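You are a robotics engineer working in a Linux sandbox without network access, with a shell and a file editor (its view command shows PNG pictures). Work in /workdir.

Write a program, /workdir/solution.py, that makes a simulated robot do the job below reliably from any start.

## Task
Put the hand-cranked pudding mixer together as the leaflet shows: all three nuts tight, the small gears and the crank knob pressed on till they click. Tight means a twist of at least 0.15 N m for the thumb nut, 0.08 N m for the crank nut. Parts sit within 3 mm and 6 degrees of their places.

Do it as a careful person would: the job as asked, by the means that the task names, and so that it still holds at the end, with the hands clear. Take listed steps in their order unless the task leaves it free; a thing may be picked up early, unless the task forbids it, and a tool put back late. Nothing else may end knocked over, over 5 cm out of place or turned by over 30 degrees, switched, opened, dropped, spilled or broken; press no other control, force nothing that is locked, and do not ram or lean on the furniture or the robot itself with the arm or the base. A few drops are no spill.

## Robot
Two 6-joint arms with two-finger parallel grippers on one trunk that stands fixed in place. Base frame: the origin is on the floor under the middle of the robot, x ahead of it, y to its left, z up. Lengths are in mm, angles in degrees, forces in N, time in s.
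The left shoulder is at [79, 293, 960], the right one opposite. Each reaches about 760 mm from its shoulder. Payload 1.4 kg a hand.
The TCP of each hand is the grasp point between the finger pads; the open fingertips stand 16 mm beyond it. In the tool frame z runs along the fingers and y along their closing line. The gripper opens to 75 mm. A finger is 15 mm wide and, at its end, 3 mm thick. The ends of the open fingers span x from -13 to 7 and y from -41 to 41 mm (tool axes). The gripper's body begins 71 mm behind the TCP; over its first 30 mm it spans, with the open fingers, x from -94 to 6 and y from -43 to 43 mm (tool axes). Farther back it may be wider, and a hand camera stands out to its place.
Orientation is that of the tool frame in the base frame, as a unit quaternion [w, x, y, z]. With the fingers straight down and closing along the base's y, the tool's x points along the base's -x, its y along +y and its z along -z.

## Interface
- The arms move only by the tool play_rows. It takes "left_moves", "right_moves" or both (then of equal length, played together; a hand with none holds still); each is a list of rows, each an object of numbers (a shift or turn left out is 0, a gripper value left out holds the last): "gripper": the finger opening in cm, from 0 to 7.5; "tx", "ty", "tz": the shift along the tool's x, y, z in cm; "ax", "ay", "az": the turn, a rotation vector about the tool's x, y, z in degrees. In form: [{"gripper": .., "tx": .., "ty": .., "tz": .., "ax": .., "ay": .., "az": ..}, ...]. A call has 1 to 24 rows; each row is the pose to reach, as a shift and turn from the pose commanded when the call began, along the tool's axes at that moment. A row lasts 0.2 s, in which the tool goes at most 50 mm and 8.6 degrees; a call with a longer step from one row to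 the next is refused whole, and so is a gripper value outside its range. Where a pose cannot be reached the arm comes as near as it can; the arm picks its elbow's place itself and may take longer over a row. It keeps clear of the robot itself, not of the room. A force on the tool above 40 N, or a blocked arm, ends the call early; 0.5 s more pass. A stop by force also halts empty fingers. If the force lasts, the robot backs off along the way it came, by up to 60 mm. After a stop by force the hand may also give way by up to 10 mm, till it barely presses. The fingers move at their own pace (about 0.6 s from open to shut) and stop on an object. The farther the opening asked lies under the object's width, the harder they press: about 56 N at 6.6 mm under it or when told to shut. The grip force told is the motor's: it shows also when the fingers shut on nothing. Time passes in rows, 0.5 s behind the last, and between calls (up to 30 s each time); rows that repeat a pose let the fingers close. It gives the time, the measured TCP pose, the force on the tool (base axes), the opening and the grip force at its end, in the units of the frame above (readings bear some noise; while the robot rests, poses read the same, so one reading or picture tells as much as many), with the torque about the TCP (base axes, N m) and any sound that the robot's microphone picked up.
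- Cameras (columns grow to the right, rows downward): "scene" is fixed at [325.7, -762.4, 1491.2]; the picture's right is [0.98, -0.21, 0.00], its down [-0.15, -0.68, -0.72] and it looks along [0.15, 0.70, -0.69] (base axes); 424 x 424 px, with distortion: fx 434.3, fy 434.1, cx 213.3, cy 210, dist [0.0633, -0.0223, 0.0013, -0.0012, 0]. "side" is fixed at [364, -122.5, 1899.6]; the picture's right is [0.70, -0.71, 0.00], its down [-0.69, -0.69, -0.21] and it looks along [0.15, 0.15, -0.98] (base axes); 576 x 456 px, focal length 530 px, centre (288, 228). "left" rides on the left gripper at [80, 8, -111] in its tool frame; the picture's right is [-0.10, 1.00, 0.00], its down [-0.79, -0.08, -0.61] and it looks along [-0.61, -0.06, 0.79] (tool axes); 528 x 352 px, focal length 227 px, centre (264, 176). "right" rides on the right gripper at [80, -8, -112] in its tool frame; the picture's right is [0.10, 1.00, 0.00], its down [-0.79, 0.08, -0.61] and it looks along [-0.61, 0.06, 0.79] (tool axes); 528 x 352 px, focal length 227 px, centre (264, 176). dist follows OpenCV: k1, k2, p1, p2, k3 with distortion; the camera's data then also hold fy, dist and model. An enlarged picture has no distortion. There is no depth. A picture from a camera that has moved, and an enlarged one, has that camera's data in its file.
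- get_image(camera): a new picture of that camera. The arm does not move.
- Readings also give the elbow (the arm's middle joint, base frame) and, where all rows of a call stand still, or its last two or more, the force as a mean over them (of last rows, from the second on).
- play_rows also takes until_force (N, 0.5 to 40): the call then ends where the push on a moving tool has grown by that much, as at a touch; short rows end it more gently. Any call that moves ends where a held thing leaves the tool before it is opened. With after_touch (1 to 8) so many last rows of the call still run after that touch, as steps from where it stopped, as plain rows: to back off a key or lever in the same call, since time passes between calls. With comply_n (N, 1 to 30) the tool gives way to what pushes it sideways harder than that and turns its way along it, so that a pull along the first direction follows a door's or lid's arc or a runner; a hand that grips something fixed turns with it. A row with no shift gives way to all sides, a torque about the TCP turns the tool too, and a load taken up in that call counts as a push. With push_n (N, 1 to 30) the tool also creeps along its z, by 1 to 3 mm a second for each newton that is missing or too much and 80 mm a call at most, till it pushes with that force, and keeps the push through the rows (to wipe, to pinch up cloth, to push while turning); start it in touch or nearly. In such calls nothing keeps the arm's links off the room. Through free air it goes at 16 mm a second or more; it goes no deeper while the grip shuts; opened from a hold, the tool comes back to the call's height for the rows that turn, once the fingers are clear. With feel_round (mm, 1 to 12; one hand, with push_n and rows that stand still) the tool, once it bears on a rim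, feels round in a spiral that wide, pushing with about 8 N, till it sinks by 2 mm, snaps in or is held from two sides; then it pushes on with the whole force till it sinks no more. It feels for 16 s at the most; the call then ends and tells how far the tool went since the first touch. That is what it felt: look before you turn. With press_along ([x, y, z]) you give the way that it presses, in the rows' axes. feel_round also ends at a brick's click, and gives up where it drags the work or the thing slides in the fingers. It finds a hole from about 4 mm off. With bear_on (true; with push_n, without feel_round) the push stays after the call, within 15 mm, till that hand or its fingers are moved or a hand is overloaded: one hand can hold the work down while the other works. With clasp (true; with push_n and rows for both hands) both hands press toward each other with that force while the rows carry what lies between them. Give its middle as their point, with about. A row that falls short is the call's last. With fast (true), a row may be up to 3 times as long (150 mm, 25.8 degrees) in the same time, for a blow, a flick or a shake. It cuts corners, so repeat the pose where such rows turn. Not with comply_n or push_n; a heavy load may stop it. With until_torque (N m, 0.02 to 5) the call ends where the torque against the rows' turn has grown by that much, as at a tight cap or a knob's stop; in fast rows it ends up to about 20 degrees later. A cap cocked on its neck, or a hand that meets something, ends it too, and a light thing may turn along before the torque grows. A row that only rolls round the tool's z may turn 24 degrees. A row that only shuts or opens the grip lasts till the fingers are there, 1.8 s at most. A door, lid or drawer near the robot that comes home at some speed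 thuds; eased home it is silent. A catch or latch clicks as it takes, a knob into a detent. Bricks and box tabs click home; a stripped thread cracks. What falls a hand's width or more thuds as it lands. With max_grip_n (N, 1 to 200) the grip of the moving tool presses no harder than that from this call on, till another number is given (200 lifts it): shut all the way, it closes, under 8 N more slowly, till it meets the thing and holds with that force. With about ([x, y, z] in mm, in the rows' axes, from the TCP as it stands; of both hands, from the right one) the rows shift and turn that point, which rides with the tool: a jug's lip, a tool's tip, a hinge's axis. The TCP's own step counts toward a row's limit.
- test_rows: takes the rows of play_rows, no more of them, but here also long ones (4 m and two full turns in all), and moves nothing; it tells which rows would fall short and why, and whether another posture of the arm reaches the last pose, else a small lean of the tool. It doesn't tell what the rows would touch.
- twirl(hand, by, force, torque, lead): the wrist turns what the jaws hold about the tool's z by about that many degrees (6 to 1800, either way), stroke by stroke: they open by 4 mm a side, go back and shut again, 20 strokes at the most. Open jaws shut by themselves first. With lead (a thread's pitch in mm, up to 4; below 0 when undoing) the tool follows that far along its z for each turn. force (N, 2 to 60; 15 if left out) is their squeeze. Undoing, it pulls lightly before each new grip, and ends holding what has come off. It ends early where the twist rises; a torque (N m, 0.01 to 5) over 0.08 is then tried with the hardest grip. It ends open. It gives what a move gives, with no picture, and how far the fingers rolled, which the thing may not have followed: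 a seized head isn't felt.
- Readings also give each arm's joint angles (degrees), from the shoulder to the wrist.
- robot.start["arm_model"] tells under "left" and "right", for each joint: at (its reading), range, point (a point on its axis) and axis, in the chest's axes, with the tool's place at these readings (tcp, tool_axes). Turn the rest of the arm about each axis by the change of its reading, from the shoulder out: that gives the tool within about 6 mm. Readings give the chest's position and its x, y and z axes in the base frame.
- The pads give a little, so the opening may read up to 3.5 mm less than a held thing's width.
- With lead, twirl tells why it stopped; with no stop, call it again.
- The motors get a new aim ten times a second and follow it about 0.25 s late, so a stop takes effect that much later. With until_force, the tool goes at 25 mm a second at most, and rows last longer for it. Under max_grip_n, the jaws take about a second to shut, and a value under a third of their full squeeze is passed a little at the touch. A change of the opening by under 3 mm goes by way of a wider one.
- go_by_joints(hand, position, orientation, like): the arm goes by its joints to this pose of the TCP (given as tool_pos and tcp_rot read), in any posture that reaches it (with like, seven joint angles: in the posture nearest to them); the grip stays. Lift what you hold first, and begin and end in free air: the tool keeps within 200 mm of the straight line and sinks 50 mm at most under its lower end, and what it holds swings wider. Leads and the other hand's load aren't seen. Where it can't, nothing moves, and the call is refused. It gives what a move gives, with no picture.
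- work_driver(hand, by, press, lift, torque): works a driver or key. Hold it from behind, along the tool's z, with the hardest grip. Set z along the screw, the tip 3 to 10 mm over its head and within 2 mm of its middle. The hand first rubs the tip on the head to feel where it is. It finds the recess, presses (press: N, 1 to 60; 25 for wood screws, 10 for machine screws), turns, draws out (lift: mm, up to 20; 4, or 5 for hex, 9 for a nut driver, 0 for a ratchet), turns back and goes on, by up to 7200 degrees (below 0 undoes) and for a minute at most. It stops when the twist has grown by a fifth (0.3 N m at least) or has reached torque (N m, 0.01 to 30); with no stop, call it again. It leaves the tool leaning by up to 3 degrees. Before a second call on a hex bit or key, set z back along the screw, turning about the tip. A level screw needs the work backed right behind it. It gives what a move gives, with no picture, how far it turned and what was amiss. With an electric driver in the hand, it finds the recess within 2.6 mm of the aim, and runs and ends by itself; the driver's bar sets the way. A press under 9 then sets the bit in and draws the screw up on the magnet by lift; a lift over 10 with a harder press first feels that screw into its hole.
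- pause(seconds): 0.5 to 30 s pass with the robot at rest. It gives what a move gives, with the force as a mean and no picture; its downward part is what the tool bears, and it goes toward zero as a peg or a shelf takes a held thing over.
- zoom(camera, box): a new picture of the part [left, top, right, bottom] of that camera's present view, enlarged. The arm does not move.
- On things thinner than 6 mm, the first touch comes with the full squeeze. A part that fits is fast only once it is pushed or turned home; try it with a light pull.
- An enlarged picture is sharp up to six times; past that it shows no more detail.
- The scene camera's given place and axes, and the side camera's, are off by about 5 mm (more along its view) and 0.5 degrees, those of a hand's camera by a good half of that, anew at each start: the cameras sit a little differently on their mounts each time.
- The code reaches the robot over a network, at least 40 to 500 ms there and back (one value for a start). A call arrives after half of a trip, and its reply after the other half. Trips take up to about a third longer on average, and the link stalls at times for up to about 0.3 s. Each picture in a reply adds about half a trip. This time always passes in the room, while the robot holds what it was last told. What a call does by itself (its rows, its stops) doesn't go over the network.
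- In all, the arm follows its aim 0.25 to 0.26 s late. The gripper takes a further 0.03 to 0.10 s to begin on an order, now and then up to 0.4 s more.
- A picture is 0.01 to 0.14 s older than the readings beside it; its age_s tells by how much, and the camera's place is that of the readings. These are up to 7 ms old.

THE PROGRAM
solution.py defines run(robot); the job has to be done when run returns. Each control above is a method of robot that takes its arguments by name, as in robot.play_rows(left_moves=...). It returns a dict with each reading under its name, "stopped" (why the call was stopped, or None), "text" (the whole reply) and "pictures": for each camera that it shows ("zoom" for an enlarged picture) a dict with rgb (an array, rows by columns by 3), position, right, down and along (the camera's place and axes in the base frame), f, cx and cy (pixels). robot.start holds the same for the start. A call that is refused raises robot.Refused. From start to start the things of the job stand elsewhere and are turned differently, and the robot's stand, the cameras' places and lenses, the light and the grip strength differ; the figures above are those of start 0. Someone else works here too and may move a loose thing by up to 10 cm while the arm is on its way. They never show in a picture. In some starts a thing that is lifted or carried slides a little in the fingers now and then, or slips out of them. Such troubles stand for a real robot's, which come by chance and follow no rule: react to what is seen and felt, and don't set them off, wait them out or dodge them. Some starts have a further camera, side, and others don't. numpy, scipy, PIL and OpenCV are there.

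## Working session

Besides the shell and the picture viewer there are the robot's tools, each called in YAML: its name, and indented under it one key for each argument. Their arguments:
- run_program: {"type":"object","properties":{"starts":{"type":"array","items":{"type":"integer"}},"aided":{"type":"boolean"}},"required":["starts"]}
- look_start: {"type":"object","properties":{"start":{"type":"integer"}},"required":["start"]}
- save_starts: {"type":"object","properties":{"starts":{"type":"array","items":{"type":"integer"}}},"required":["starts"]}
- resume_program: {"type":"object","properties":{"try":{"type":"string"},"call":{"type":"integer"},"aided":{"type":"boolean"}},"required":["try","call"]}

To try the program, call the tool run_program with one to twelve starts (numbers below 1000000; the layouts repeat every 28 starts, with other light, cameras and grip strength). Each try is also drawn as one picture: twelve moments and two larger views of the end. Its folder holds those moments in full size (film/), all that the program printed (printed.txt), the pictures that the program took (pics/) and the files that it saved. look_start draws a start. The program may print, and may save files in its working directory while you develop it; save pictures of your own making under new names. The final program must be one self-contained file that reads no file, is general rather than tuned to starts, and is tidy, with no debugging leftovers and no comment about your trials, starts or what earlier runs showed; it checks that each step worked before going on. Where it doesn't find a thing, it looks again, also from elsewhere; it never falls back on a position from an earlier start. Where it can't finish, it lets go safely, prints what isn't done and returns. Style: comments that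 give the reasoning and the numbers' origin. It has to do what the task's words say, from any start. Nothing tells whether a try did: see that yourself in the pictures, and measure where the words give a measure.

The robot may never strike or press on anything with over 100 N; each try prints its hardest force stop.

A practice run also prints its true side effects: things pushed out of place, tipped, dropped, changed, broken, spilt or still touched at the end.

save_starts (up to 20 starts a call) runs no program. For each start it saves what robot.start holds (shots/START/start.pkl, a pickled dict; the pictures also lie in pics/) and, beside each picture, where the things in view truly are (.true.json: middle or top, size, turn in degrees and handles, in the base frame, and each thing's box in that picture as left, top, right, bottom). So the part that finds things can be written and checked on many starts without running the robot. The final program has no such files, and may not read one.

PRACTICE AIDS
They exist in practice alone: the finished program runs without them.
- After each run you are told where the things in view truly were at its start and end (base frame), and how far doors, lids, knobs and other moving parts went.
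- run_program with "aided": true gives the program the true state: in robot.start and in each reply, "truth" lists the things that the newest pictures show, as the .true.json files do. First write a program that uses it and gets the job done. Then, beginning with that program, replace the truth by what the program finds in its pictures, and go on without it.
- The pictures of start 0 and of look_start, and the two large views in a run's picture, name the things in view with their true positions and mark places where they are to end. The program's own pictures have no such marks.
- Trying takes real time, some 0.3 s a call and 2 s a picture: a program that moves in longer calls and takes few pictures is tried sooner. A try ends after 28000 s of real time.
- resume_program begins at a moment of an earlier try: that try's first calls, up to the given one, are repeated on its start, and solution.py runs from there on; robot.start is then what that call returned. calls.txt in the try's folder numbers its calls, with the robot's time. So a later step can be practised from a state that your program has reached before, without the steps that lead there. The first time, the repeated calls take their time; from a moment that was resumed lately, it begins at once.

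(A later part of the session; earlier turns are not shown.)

run_program:
  starts: [48,49,50,51,52,53,54,55]

```text
start 48: the program ran to its end; ended at 2012 s after 1145 calls; force stops 0; side effects: none; picture: runs/049_start48/film.png
truly, at the start (base frame, mm): mixer bowl middle [551.0, 239.0, 776.0], turned -90.0 degrees; wire beater middle [301.0, 277.0, 772.0], turned -56.0 degrees; wire beater middle [538.0, -23.0, 776.0], turned -35.0 degrees; gear bridge middle [366.0, 554.0, 751.0], turned -88.0 degrees; large gear middle [425.0, -261.0, 737.0], turned 128.0 degrees; gear cover middle [408.0, -81.0, 735.0], turned -106.0 degrees; crank arm middle [566.0, -210.0, 731.0], turned -163.0 degrees; splash lid middle [462.0, 590.0, 738.0], turned -88.0 degrees; splash lid middle [560.0, 594.0, 738.0], turned -88.0 degrees; small gear middle [621.0, -38.0, 728.0], turned -69.0 degrees; small gear middle [387.0, -198.0, 728.0], turned 179.0 degrees; thumb nut middle [497.0, -215.0, 727.0], turned 10.0 degrees; thumb nut middle [265.0, -18.0, 727.0], turned -46.0 degrees; crank nut middle [280.0, 453.0, 726.0], turned -146.0 degrees; crank knob middle [412.0, 198.0, 738.0], turned -100.0 degrees; grey lid tray middle [471.0, 558.0, 726.0], turned -88.0 degrees
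truly, at the end (base frame, mm): mixer bowl middle [442.0, 201.0, 776.0], turned -111.0 degrees; wire beater middle [429.0, 168.0, 779.0], turned -81.0 degrees; wire beater middle [455.0, 235.0, 779.0], turned -21.0 degrees; gear bridge middle [443.0, 200.0, 837.0], turned -111.0 degrees; large gear middle [442.0, 200.0, 835.0], turned -172.0 degrees; gear cover middle [443.0, 201.0, 829.0], turned -111.0 degrees; crank arm middle [451.0, 223.0, 854.0], turned 69.0 degrees; splash lid middle [504.0, 178.0, 818.0], turned -111.0 degrees; splash lid middle [384.0, 223.0, 818.0], turned 70.0 degrees; small gear middle [455.0, 235.0, 827.0], turned -96.0 degrees; small gear middle [429.0, 168.0, 827.0], turned 128.0 degrees; thumb nut middle [402.0, 98.0, 825.0], turned -16.0 degrees; thumb nut middle [482.0, 305.0, 825.0], turned 41.0 degrees; crank nut middle [443.0, 200.0, 860.0], turned 116.0 degrees; crank knob middle [460.0, 248.0, 868.0], turned 47.0 degrees; grey lid tray middle [471.0, 558.0, 726.0], turned -88.0 degrees
The mixer is put together.

start 49: the program ran to its end; ended at 1761 s after 1128 calls; force stops 0; side effects: none; picture: runs/049_start49/film.png
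truly, at the start (base frame, mm): mixer bowl middle [584.0, 40.0, 776.0], turned -90.0 degrees; wire beater middle [357.0, -211.0, 776.0], turned 42.0 degrees; wire beater middle [381.0, -140.0, 776.0], turned -167.0 degrees; gear bridge middle [398.0, 374.0, 751.0], turned -100.0 degrees; large gear middle [431.0, 55.0, 737.0], turned 62.0 degrees; gear cover middle [498.0, -201.0, 735.0], turned -90.0 degrees; crank arm middle [668.0, -283.0, 731.0], turned 109.0 degrees; splash lid middle [499.0, 389.0, 738.0], turned -100.0 degrees; splash lid middle [596.0, 373.0, 738.0], turned -100.0 degrees; small gear middle [425.0, -8.0, 728.0], turned 75.0 degrees; small gear middle [698.0, -202.0, 728.0], turned -84.0 degrees; thumb nut middle [597.0, -180.0, 731.0], turned 5.0 degrees; thumb nut middle [466.0, -451.0, 727.0], turned 53.0 degrees; crank nut middle [359.0, 132.0, 726.0], turned 15.0 degrees; crank knob middle [371.0, -49.0, 738.0], turned 7.0 degrees; grey lid tray middle [502.0, 356.0, 726.0], turned -100.0 degrees
truly, at the end (base frame, mm): mixer bowl middle [406.0, 4.0, 776.0], turned -93.0 degrees; wire beater middle [408.0, 40.0, 779.0], turned 58.0 degrees; wire beater middle [404.0, -32.0, 779.0], turned -153.0 degrees; gear bridge middle [406.0, 3.0, 837.0], turned 87.0 degrees; large gear middle [407.0, 3.0, 835.0], turned 148.0 degrees; gear cover middle [407.0, 3.0, 829.0], turned 87.0 degrees; crank arm middle [408.0, 27.0, 854.0], turned 87.0 degrees; splash lid middle [344.0, 9.0, 818.0], turned 87.0 degrees; splash lid middle [471.0, 0.0, 818.0], turned -93.0 degrees; small gear middle [408.0, 40.0, 827.0], turned 133.0 degrees; small gear middle [404.0, -32.0, 827.0], turned -48.0 degrees; thumb nut middle [411.0, 115.0, 825.0], turned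 36.0 degrees; thumb nut middle [401.0, -107.0, 825.0], turned 90.0 degrees; crank nut middle [406.0, 3.0, 860.0], turned 16.0 degrees; crank knob middle [410.0, 54.0, 868.0], turned -21.0 degrees; grey lid tray middle [502.0, 356.0, 726.0], turned -100.0 degrees
Trying again: the small gear is not where it was.
Trying again: no hand can take the small gear.
The mixer is put together.

start 50: the program ran to its end; ended at 1670 s after 1058 calls; force stops 0; side effects: none; picture: runs/049_start50/film.png
truly, at the start (base frame, mm): mixer bowl middle [572.0, 66.0, 776.0], turned -96.0 degrees; wire beater middle [399.0, -195.0, 776.0], turned 67.0 degrees; wire beater middle [572.0, -405.0, 772.0], turned -169.0 degrees; gear bridge middle [389.0, 359.0, 751.0], turned -83.0 degrees; large gear middle [413.0, 8.0, 737.0], turned 29.0 degrees; gear cover middle [498.0, -201.0, 735.0], turned -90.0 degrees; crank arm middle [343.0, -99.0, 731.0], turned -151.0 degrees; splash lid middle [482.0, 403.0, 738.0], turned -83.0 degrees; splash lid middle [579.0, 416.0, 738.0], turned -83.0 degrees; small gear middle [404.0, 75.0, 728.0], turned -149.0 degrees; small gear middle [345.0, 23.0, 728.0], turned 118.0 degrees; thumb nut middle [617.0, -252.0, 731.0], turned -152.0 degrees; thumb nut middle [429.0, -79.0, 727.0], turned 144.0 degrees; crank nut middle [338.0, 107.0, 726.0], turned -155.0 degrees; crank knob middle [421.0, 144.0, 738.0], turned 17.0 degrees; grey lid tray middle [494.0, 372.0, 726.0], turned -83.0 degrees
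truly, at the end (base frame, mm): mixer bowl middle [426.0, 82.0, 776.0], turned -93.0 degrees; wire beater middle [428.0, 118.0, 779.0], turned 102.0 degrees; wire beater middle [424.0, 46.0, 779.0], turned -108.0 degrees; gear bridge middle [425.0, 82.0, 837.0], turned -93.0 degrees; large gear middle [426.0, 82.0, 835.0], turned -33.0 degrees; gear cover middle [425.0, 83.0, 829.0], turned 88.0 degrees; crank arm middle [424.0, 58.0, 853.0], turned -93.0 degrees; splash lid middle [362.0, 86.0, 818.0], turned 88.0 degrees; splash lid middle [491.0, 80.0, 818.0], turned -91.0 degrees; small gear middle [428.0, 118.0, 827.0], turned -3.0 degrees; small gear middle [424.0, 46.0, 827.0], turned 87.0 degrees; thumb nut middle [421.0, -29.0, 825.0], turned -125.0 degrees; thumb nut middle [431.0, 193.0, 825.0], turned 68.0 degrees; crank nut middle [425.0, 82.0, 860.0], turned -163.0 degrees; crank knob middle [423.0, 31.0, 868.0], turned 104.0 degrees; grey lid tray middle [494.0, 372.0, 726.0], turned -83.0 degrees
Trying again: the cover is not where it was.
The mixer is put together.

start 51: the program ran to its end; ended at 1580 s after 1061 calls; force stops 0; side effects: none; picture: runs/049_start51/film.png
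truly, at the start (base frame, mm): mixer bowl middle [547.0, 49.0, 776.0], turned -85.0 degrees; wire beater middle [534.0, -206.0, 776.0], turned 9.0 degrees; wire beater middle [568.0, -413.0, 772.0], turned 55.0 degrees; gear bridge middle [366.0, 385.0, 751.0], turned -97.0 degrees; large gear middle [556.0, -137.0, 741.0], turned 5.0 degrees; gear cover middle [431.0, -220.0, 735.0], turned -112.0 degrees; crank arm middle [420.0, -432.0, 731.0], turned 33.0 degrees; splash lid middle [322.0, 81.0, 734.0], turned -90.0 degrees; splash lid middle [563.0, 392.0, 738.0], turned -97.0 degrees; small gear middle [314.0, -168.0, 732.0], turned -53.0 degrees; small gear middle [272.0, -317.0, 728.0], turned 158.0 degrees; thumb nut middle [432.0, -345.0, 731.0], turned 23.0 degrees; thumb nut middle [327.0, -60.0, 727.0], turned -100.0 degrees; crank nut middle [398.0, 67.0, 726.0], turned -90.0 degrees; crank knob middle [592.0, 243.0, 742.0], turned -172.0 degrees; grey gear tray middle [448.0, -246.0, 732.0], turned -90.0 degrees
truly, at the end (base frame, mm): mixer bowl middle [420.0, 53.0, 776.0], turned -90.0 degrees; wire beater middle [420.0, 89.0, 779.0], turned 45.0 degrees; wire beater middle [420.0, 17.0, 779.0], turned 105.0 degrees; gear bridge middle [421.0, 52.0, 837.0], turned -90.0 degrees; large gear middle [421.0, 53.0, 835.0], turned 29.0 degrees; gear cover middle [420.0, 52.0, 829.0], turned -90.0 degrees; crank arm middle [421.0, 77.0, 853.0], turned 90.0 degrees; splash lid middle [357.0, 52.0, 818.0], turned 90.0 degrees; splash lid middle [485.0, 53.0, 818.0], turned -90.0 degrees; small gear middle [420.0, 17.0, 827.0], turned -120.0 degrees; small gear middle [420.0, 89.0, 827.0], turned -30.0 degrees; thumb nut middle [421.0, -58.0, 825.0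], turned -2.0 degrees; thumb nut middle [419.0, 164.0, 825.0], turned 8.0 degrees; crank nut middle [421.0, 52.0, 860.0], turned -131.0 degrees; crank knob middle [421.0, 104.0, 868.0], turned 160.0 degrees; grey lid tray middle [470.0, 372.0, 726.0], turned -97.0 degrees
The mixer is put together.

start 52: the program ran to its end; ended at 1925 s after 1155 calls; force stops 0; side effects: none; picture: runs/049_start52/film.png
truly, at the start (base frame, mm): mixer bowl middle [601.0, -100.0, 776.0], turned -94.0 degrees; wire beater middle [344.0, -193.0, 772.0], turned -72.0 degrees; wire beater middle [527.0, -510.0, 776.0], turned -170.0 degrees; gear bridge middle [431.0, 245.0, 751.0], turned -102.0 degrees; large gear middle [641.0, -450.0, 741.0], turned 29.0 degrees; gear cover middle [523.0, -388.0, 735.0], turned -88.0 degrees; crank arm middle [409.0, -131.0, 731.0], turned -92.0 degrees; splash lid middle [533.0, 256.0, 738.0], turned -102.0 degrees; splash lid middle [629.0, 236.0, 738.0], turned -102.0 degrees; small gear middle [430.0, -627.0, 728.0], turned -124.0 degrees; small gear middle [670.0, -268.0, 728.0], turned 55.0 degrees; thumb nut middle [464.0, -102.0, 727.0], turned -96.0 degrees; thumb nut middle [335.0, -477.0, 727.0], turned 91.0 degrees; crank nut middle [377.0, -63.0, 726.0], turned 17.0 degrees; crank knob middle [370.0, -9.0, 738.0], turned -94.0 degrees; grey lid tray middle [534.0, 223.0, 726.0], turned -102.0 degrees
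truly, at the end (base frame, mm): mixer bowl middle [427.0, -39.0, 776.0], turned -91.0 degrees; wire beater middle [426.0, -75.0, 779.0], turned 29.0 degrees; wire beater middle [428.0, -3.0, 779.0], turned -106.0 degrees; gear bridge middle [427.0, -40.0, 837.0], turned -91.0 degrees; large gear middle [428.0, -39.0, 835.0], turned 88.0 degrees; gear cover middle [427.0, -39.0, 829.0], turned 89.0 degrees; crank arm middle [428.0, -63.0, 854.0], turned -91.0 degrees; splash lid middle [365.0, -40.0, 818.0], turned 89.0 degrees; splash lid middle [491.0, -40.0, 818.0], turned -92.0 degrees; small gear middle [428.0, -3.0, 827.0], turned 104.0 degrees; small gear middle [426.0, -75.0, 827.0], turned 59.0 degrees; thumb nut middle [429.0, 72.0, 825.0], turned -92.0 degrees; thumb nut middle [424.0, -150.0, 825.0], turned 138.0 degrees; crank nut middle [427.0, -40.0, 860.0], turned -61.0 degrees; crank knob middle [427.0, -90.0, 868.0], turned -25.0 degrees; grey gear tray middle [522.0, -434.0, 732.0], turned -88.0 degrees
Trying again: the beater is not where it was.
Trying again: the thumb nut is not where it was.
The mixer is put together.

start 53: the program ran to its end; ended at 1877 s after 1086 calls; force stops 0; side effects: none; picture: runs/049_start53/film.png
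truly, at the start (base frame, mm): mixer bowl middle [605.0, 8.0, 776.0], turned -93.0 degrees; wire beater middle [323.0, -191.0, 772.0], turned -90.0 degrees; wire beater middle [338.0, -255.0, 772.0], turned -178.0 degrees; gear bridge middle [402.0, 341.0, 751.0], turned -101.0 degrees; large gear middle [616.0, -255.0, 741.0], turned -111.0 degrees; gear cover middle [467.0, -304.0, 735.0], turned -175.0 degrees; crank arm middle [553.0, -390.0, 735.0], turned 163.0 degrees; splash lid middle [504.0, 354.0, 738.0], turned -101.0 degrees; splash lid middle [600.0, 335.0, 738.0], turned -101.0 degrees; small gear middle [354.0, -5.0, 728.0], turned 138.0 degrees; small gear middle [415.0, 58.0, 728.0], turned 99.0 degrees; thumb nut middle [377.0, -475.0, 727.0], turned 122.0 degrees; thumb nut middle [381.0, -102.0, 727.0], turned 70.0 degrees; crank nut middle [454.0, 102.0, 726.0], turned 94.0 degrees; crank knob middle [438.0, -79.0, 738.0], turned -82.0 degrees; grey gear tray middle [498.0, -296.0, 732.0], turned -90.0 degrees
truly, at the end (base frame, mm): mixer bowl middle [422.0, 67.0, 776.0], turned -105.0 degrees; wire beater middle [413.0, 32.0, 779.0], turned -74.0 degrees; wire beater middle [432.0, 102.0, 779.0], turned -165.0 degrees; gear bridge middle [421.0, 67.0, 837.0], turned -105.0 degrees; large gear middle [422.0, 67.0, 835.0], turned -45.0 degrees; gear cover middle [422.0, 67.0, 829.0], turned -105.0 degrees; crank arm middle [416.0, 44.0, 854.0], turned -103.0 degrees; splash lid middle [485.0, 50.0, 818.0], turned -105.0 degrees; splash lid middle [361.0, 83.0, 818.0], turned 75.0 degrees; small gear middle [432.0, 102.0, 827.0], turned 179.0 degrees; small gear middle [413.0, 32.0, 827.0], turned 104.0 degrees; thumb nut middle [393.0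, -40.0, 825.0], turned 174.0 degrees; thumb nut middle [452.0, 174.0, 825.0], turned 176.0 degrees; crank nut middle [421.0, 67.0, 860.0], turned 79.0 degrees; crank knob middle [410.0, 18.0, 868.0], turned -161.0 degrees; grey lid tray middle [506.0, 321.0, 726.0], turned -101.0 degrees
The mixer is put together.

start 54: the program ran to its end; ended at 1617 s after 1038 calls; force stops 0; side effects: none; picture: runs/049_start54/film.png
truly, at the start (base frame, mm): mixer bowl middle [579.0, 99.0, 776.0], turned -90.0 degrees; wire beater middle [334.0, -111.0, 772.0], turned 27.0 degrees; wire beater middle [594.0, -108.0, 776.0], turned -85.0 degrees; gear bridge middle [417.0, 418.0, 751.0], turned -81.0 degrees; large gear middle [692.0, -284.0, 737.0], turned 86.0 degrees; gear cover middle [459.0, -170.0, 735.0], turned 161.0 degrees; crank arm middle [317.0, -256.0, 731.0], turned 81.0 degrees; splash lid middle [508.0, 465.0, 738.0], turned -81.0 degrees; splash lid middle [605.0, 481.0, 738.0], turned -81.0 degrees; small gear middle [329.0, 3.0, 728.0], turned 178.0 degrees; small gear middle [425.0, -84.0, 732.0], turned 21.0 degrees; thumb nut middle [406.0, 71.0, 727.0], turned 75.0 degrees; thumb nut middle [448.0, -302.0, 731.0], turned -153.0 degrees; crank nut middle [442.0, 120.0, 726.0], turned -149.0 degrees; crank knob middle [443.0, 230.0, 738.0], turned 122.0 degrees; grey gear tray middle [498.0, -196.0, 732.0], turned -90.0 degrees
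truly, at the end (base frame, mm): mixer bowl middle [410.0, 71.0, 776.0], turned -117.0 degrees; wire beater middle [426.0, 103.0, 779.0], turned 48.0 degrees; wire beater middle [394.0, 39.0, 779.0], turned -57.0 degrees; gear bridge middle [410.0, 70.0, 837.0], turned -116.0 degrees; large gear middle [410.0, 71.0, 835.0], turned 122.0 degrees; gear cover middle [410.0, 70.0, 829.0], turned -116.0 degrees; crank arm middle [422.0, 92.0, 853.0], turned 62.0 degrees; splash lid middle [353.0, 98.0, 818.0], turned 65.0 degrees; splash lid middle [469.0, 43.0, 818.0], turned -116.0 degrees; small gear middle [426.0, 103.0, 827.0], turned 154.0 degrees; small gear middle [394.0, 39.0, 827.0], turned 3.0 degrees; thumb nut middle [460.0, 170.0, 825.0], turned -167.0 degrees; thumb nut middle [360.0, -28.0, 825.0], turned 169.0 degrees; crank nut middle [410.0, 70.0, 860.0], turned -84.0 degrees; crank knob middle [434.0, 116.0, 868.0], turned -72.0 degrees; grey lid tray middle [521.0, 435.0, 726.0], turned -81.0 degrees
Trying again: the small gear is not where it was.
The mixer is put together.

start 55: the program ran to its end; ended at 1870 s after 1007 calls; force stops 0; side effects: none; picture: runs/049_start55/film.png
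truly, at the start (base frame, mm): mixer bowl middle [548.0, 144.0, 776.0], turned -90.0 degrees; wire beater middle [343.0, -110.0, 776.0], turned -48.0 degrees; wire beater middle [603.0, -98.0, 772.0], turned -15.0 degrees; gear bridge middle [386.0, 494.0, 751.0], turned -101.0 degrees; large gear middle [407.0, 192.0, 737.0], turned -104.0 degrees; gear cover middle [487.0, -88.0, 735.0], turned 47.0 degrees; crank arm middle [463.0, -364.0, 731.0], turned 62.0 degrees; splash lid middle [488.0, 506.0, 738.0], turned -101.0 degrees; splash lid middle [584.0, 487.0, 738.0], turned -101.0 degrees; small gear middle [364.0, 94.0, 728.0], turned -74.0 degrees; small gear middle [336.0, 176.0, 728.0], turned -98.0 degrees; thumb nut middle [337.0, -360.0, 727.0], turned 54.0 degrees; thumb nut middle [323.0, -182.0, 731.0], turned -41.0 degrees; crank nut middle [283.0, 371.0, 726.0], turned -145.0 degrees; crank knob middle [347.0, 227.0, 738.0], turned -111.0 degrees; grey gear tray middle [448.0, -146.0, 732.0], turned -90.0 degrees
truly, at the end (base frame, mm): mixer bowl middle [381.0, 76.0, 776.0], turned -111.0 degrees; wire beater middle [394.0, 109.0, 779.0], turned 53.0 degrees; wire beater middle [369.0, 42.0, 779.0], turned 9.0 degrees; gear bridge middle [382.0, 76.0, 837.0], turned -111.0 degrees; large gear middle [382.0, 76.0, 835.0], turned 7.0 degrees; gear cover middle [382.0, 76.0, 829.0], turned 69.0 degrees; crank arm middle [391.0, 98.0, 854.0], turned 67.0 degrees; splash lid middle [442.0, 52.0, 818.0], turned -111.0 degrees; splash lid middle [324.0, 100.0, 818.0], turned 69.0 degrees; small gear middle [394.0, 109.0, 827.0], turned -7.0 degrees; small gear middle [369.0, 42.0, 827.0], turned -141.0 degrees; thumb nut middle [342.0, -28.0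, 825.0], turned 88.0 degrees; thumb nut middle [421.0, 179.0, 825.0], turned -25.0 degrees; crank nut middle [382.0, 76.0, 860.0], turned 118.0 degrees; crank knob middle [401.0, 123.0, 868.0], turned 139.0 degrees; grey lid tray middle [489.0, 473.0, 726.0], turned -101.0 degrees
Trying again: the thumb nut is just out of reach in this grip.
The mixer is put together.
```

View /workdir/runs/049_start55/film.png

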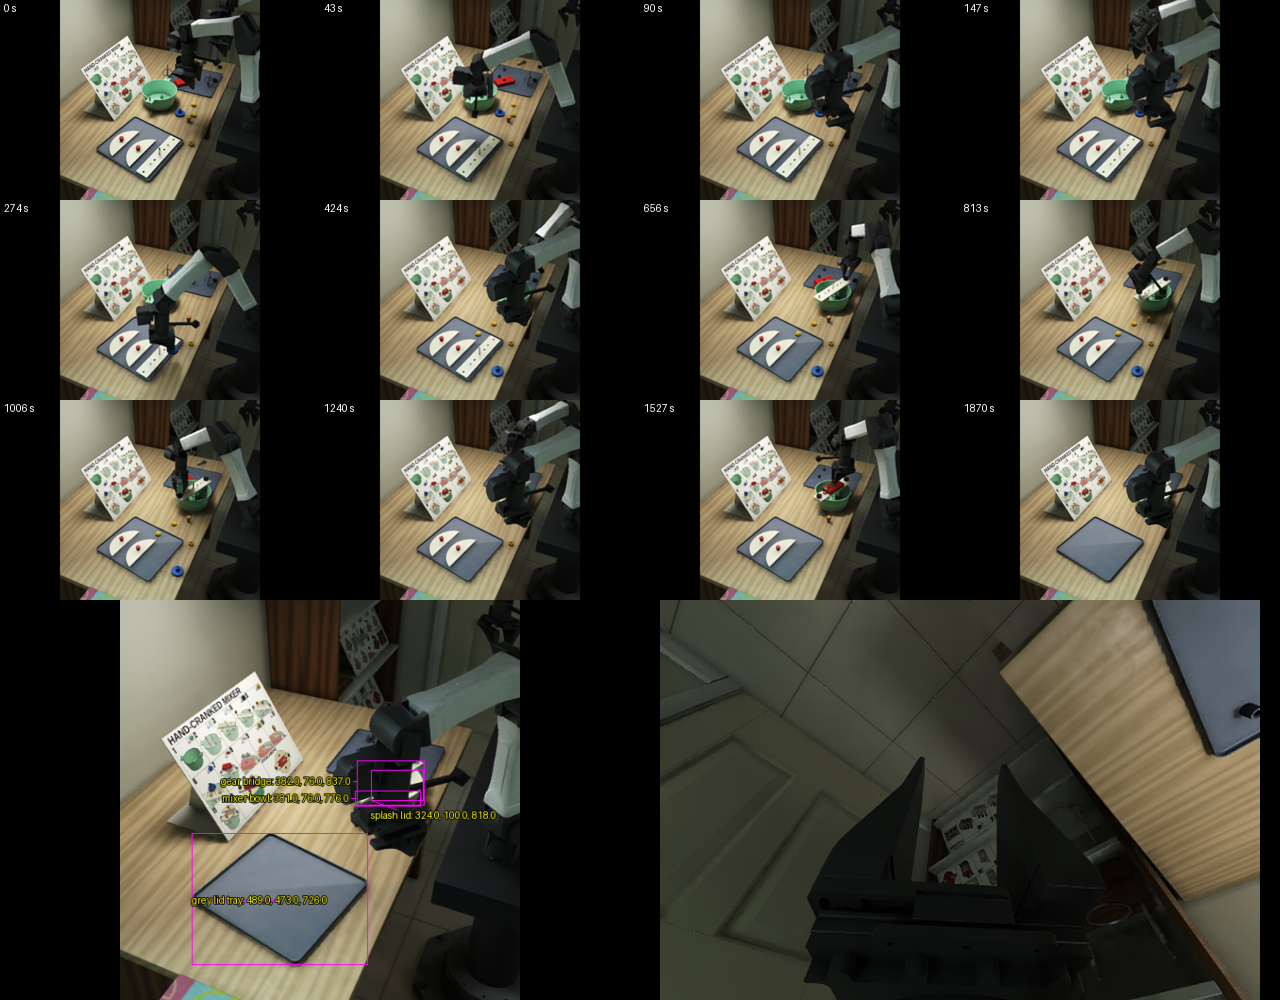

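```bash
cd /workdir; ls runs/049_start55; head -c 1500 runs/049_start55/calls.txt; echo; for s in 48 49 50 51 52 53 54 55; do echo "== $s: snaps $(grep -ci 'snap\|click' runs/049_start$s/calls.txt) torque $(grep -c 'torque grew' runs/049_start$s/calls.txt) thud $(grep -ci 'thud' runs/049_start$s/calls.txt) left $(grep -c 'left the tool' runs/049_start$s/calls.txt)"; done
```

```text
calls.txt
film
film.png
pics
printed.txt
solution.py
1 3.0 s play_rows
2 7.0 s play_rows
3 7.3 s get_image
4 7.9 s get_image
5 12.1 s play_rows
6 12.4 s get_image
7 13.4 s zoom
8 15.1 s pause
9 17.9 s play_rows
10 18.2 s get_image
11 19.0 s zoom
12 20.5 s pause
13 23.8 s play_rows
14 24.2 s get_image
15 24.9 s zoom
16 26.3 s pause
17 28.6 s play_rows
18 29.0 s get_image
19 29.6 s zoom
20 31.1 s pause
21 34.4 s play_rows
22 34.8 s get_image
23 35.5 s zoom
24 36.9 s pause
25 42.5 s play_rows
26 42.8 s get_image
27 43.5 s zoom
28 45.0 s pause
29 50.5 s play_rows
30 56.1 s play_rows
31 56.5 s get_image
32 57.2 s zoom
33 58.6 s pause
34 60.8 s play_rows
35 61.2 s get_image
36 61.9 s zoom
37 63.3 s pause
38 65.6 s play_rows
39 66.0 s get_image
40 66.7 s zoom
41 68.1 s pause
42 71.3 s play_rows
43 71.6 s get_image
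44 72.3 s zoom
45 73.7 s pause
46 75.9 s play_rows
47 76.2 s get_image
48 77.0 s zoom
49 78.5 s pause
50 81.7 s play_rows
51 82.1 s get_image
52 82.9 s zoom
53 84.4 s pause
54 90.1 s play_rows
55 93.6 s play_rows
56 93.9 s zoom
57 94.4 s zoom
58 96.8 s play_rows
59 97.1 s zoom
60 97.6 s zoom
61 99.9 s play_rows
62 100.2 s zoom
63 100.7 s zoom
64 103.1 s play_rows
65 103.3 s zoom
66 103.8 s zoom
67 106.8 s play_rows
68 107.1 s zoom
69 107.5 s zoom
70 109.9 s play_rows
71 110.2 s zoom
72 110.6 s zoom
73 112.9 s play_rows
74 113.2 s zoom
75 113.6 s zoom
76 115.9 s play_rows
77 116.2 s zoom
78 116.7 s zoom
79 119.3 s play_rows
80 119.7 s zoom
81 120.2 s zoom
82 122.5 s play_rows
83 122.8 s zoom
84 123.3 s zoom
85 125.6 s play_ro
== 48: snaps 0 torque 0 thud 0 left 0
== 49: snaps 0 torque 0 thud 0 left 0
== 50: snaps 0 torque 0 thud 0 left 0
== 51: snaps 0 torque 0 thud 0 left 0
== 52: snaps 0 torque 0 thud 0 left 0
== 53: snaps 0 torque 0 thud 0 left 0
== 54: snaps 0 torque 0 thud 0 left 0
== 55: snaps 0 torque 0 thud 0 left 0
```

```bash
cd /workdir && for d in runs/047_start* runs/048_start*; do echo "$d snaps $(grep -c 'heard: .*\(snap\|click\)' $d/debug.txt) crack $(grep -c 'crack' $d/debug.txt) thud $(grep -c 'thud' $d/debug.txt) hard-torque-stops $(grep -A0 'stroke [0-9] True\|stroke 1[0-9] True' $d/debug.txt | wc -l)"; done; md5sum solution.py
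```

```text
runs/047_start56 snaps 3 crack 0 thud 0 hard-torque-stops 11
runs/047_start57 snaps 3 crack 0 thud 0 hard-torque-stops 13
runs/047_start58 snaps 3 crack 0 thud 0 hard-torque-stops 15
runs/047_start59 snaps 3 crack 0 thud 0 hard-torque-stops 17
runs/047_start61 snaps 3 crack 0 thud 0 hard-torque-stops 11
runs/047_start62 snaps 3 crack 0 thud 0 hard-torque-stops 19
runs/047_start64 snaps 3 crack 0 thud 0 hard-torque-stops 11
runs/047_start65 snaps 3 crack 0 thud 0 hard-torque-stops 11
runs/048_start66 snaps 3 crack 0 thud 0 hard-torque-stops 11
runs/048_start67 snaps 3 crack 0 thud 0 hard-torque-stops 13
runs/048_start68 snaps 3 crack 0 thud 0 hard-torque-stops 11
runs/048_start69 snaps 3 crack 0 thud 0 hard-torque-stops 11
runs/048_start70 snaps 3 crack 0 thud 0 hard-torque-stops 15
runs/048_start71 snaps 3 crack 0 thud 0 hard-torque-stops 13
runs/048_start72 snaps 3 crack 0 thud 0 hard-torque-stops 15
runs/048_start73 snaps 3 crack 0 thud 0 hard-torque-stops 13
02eb43a1cc0a42b241d96c477b651f81  solution.py
```

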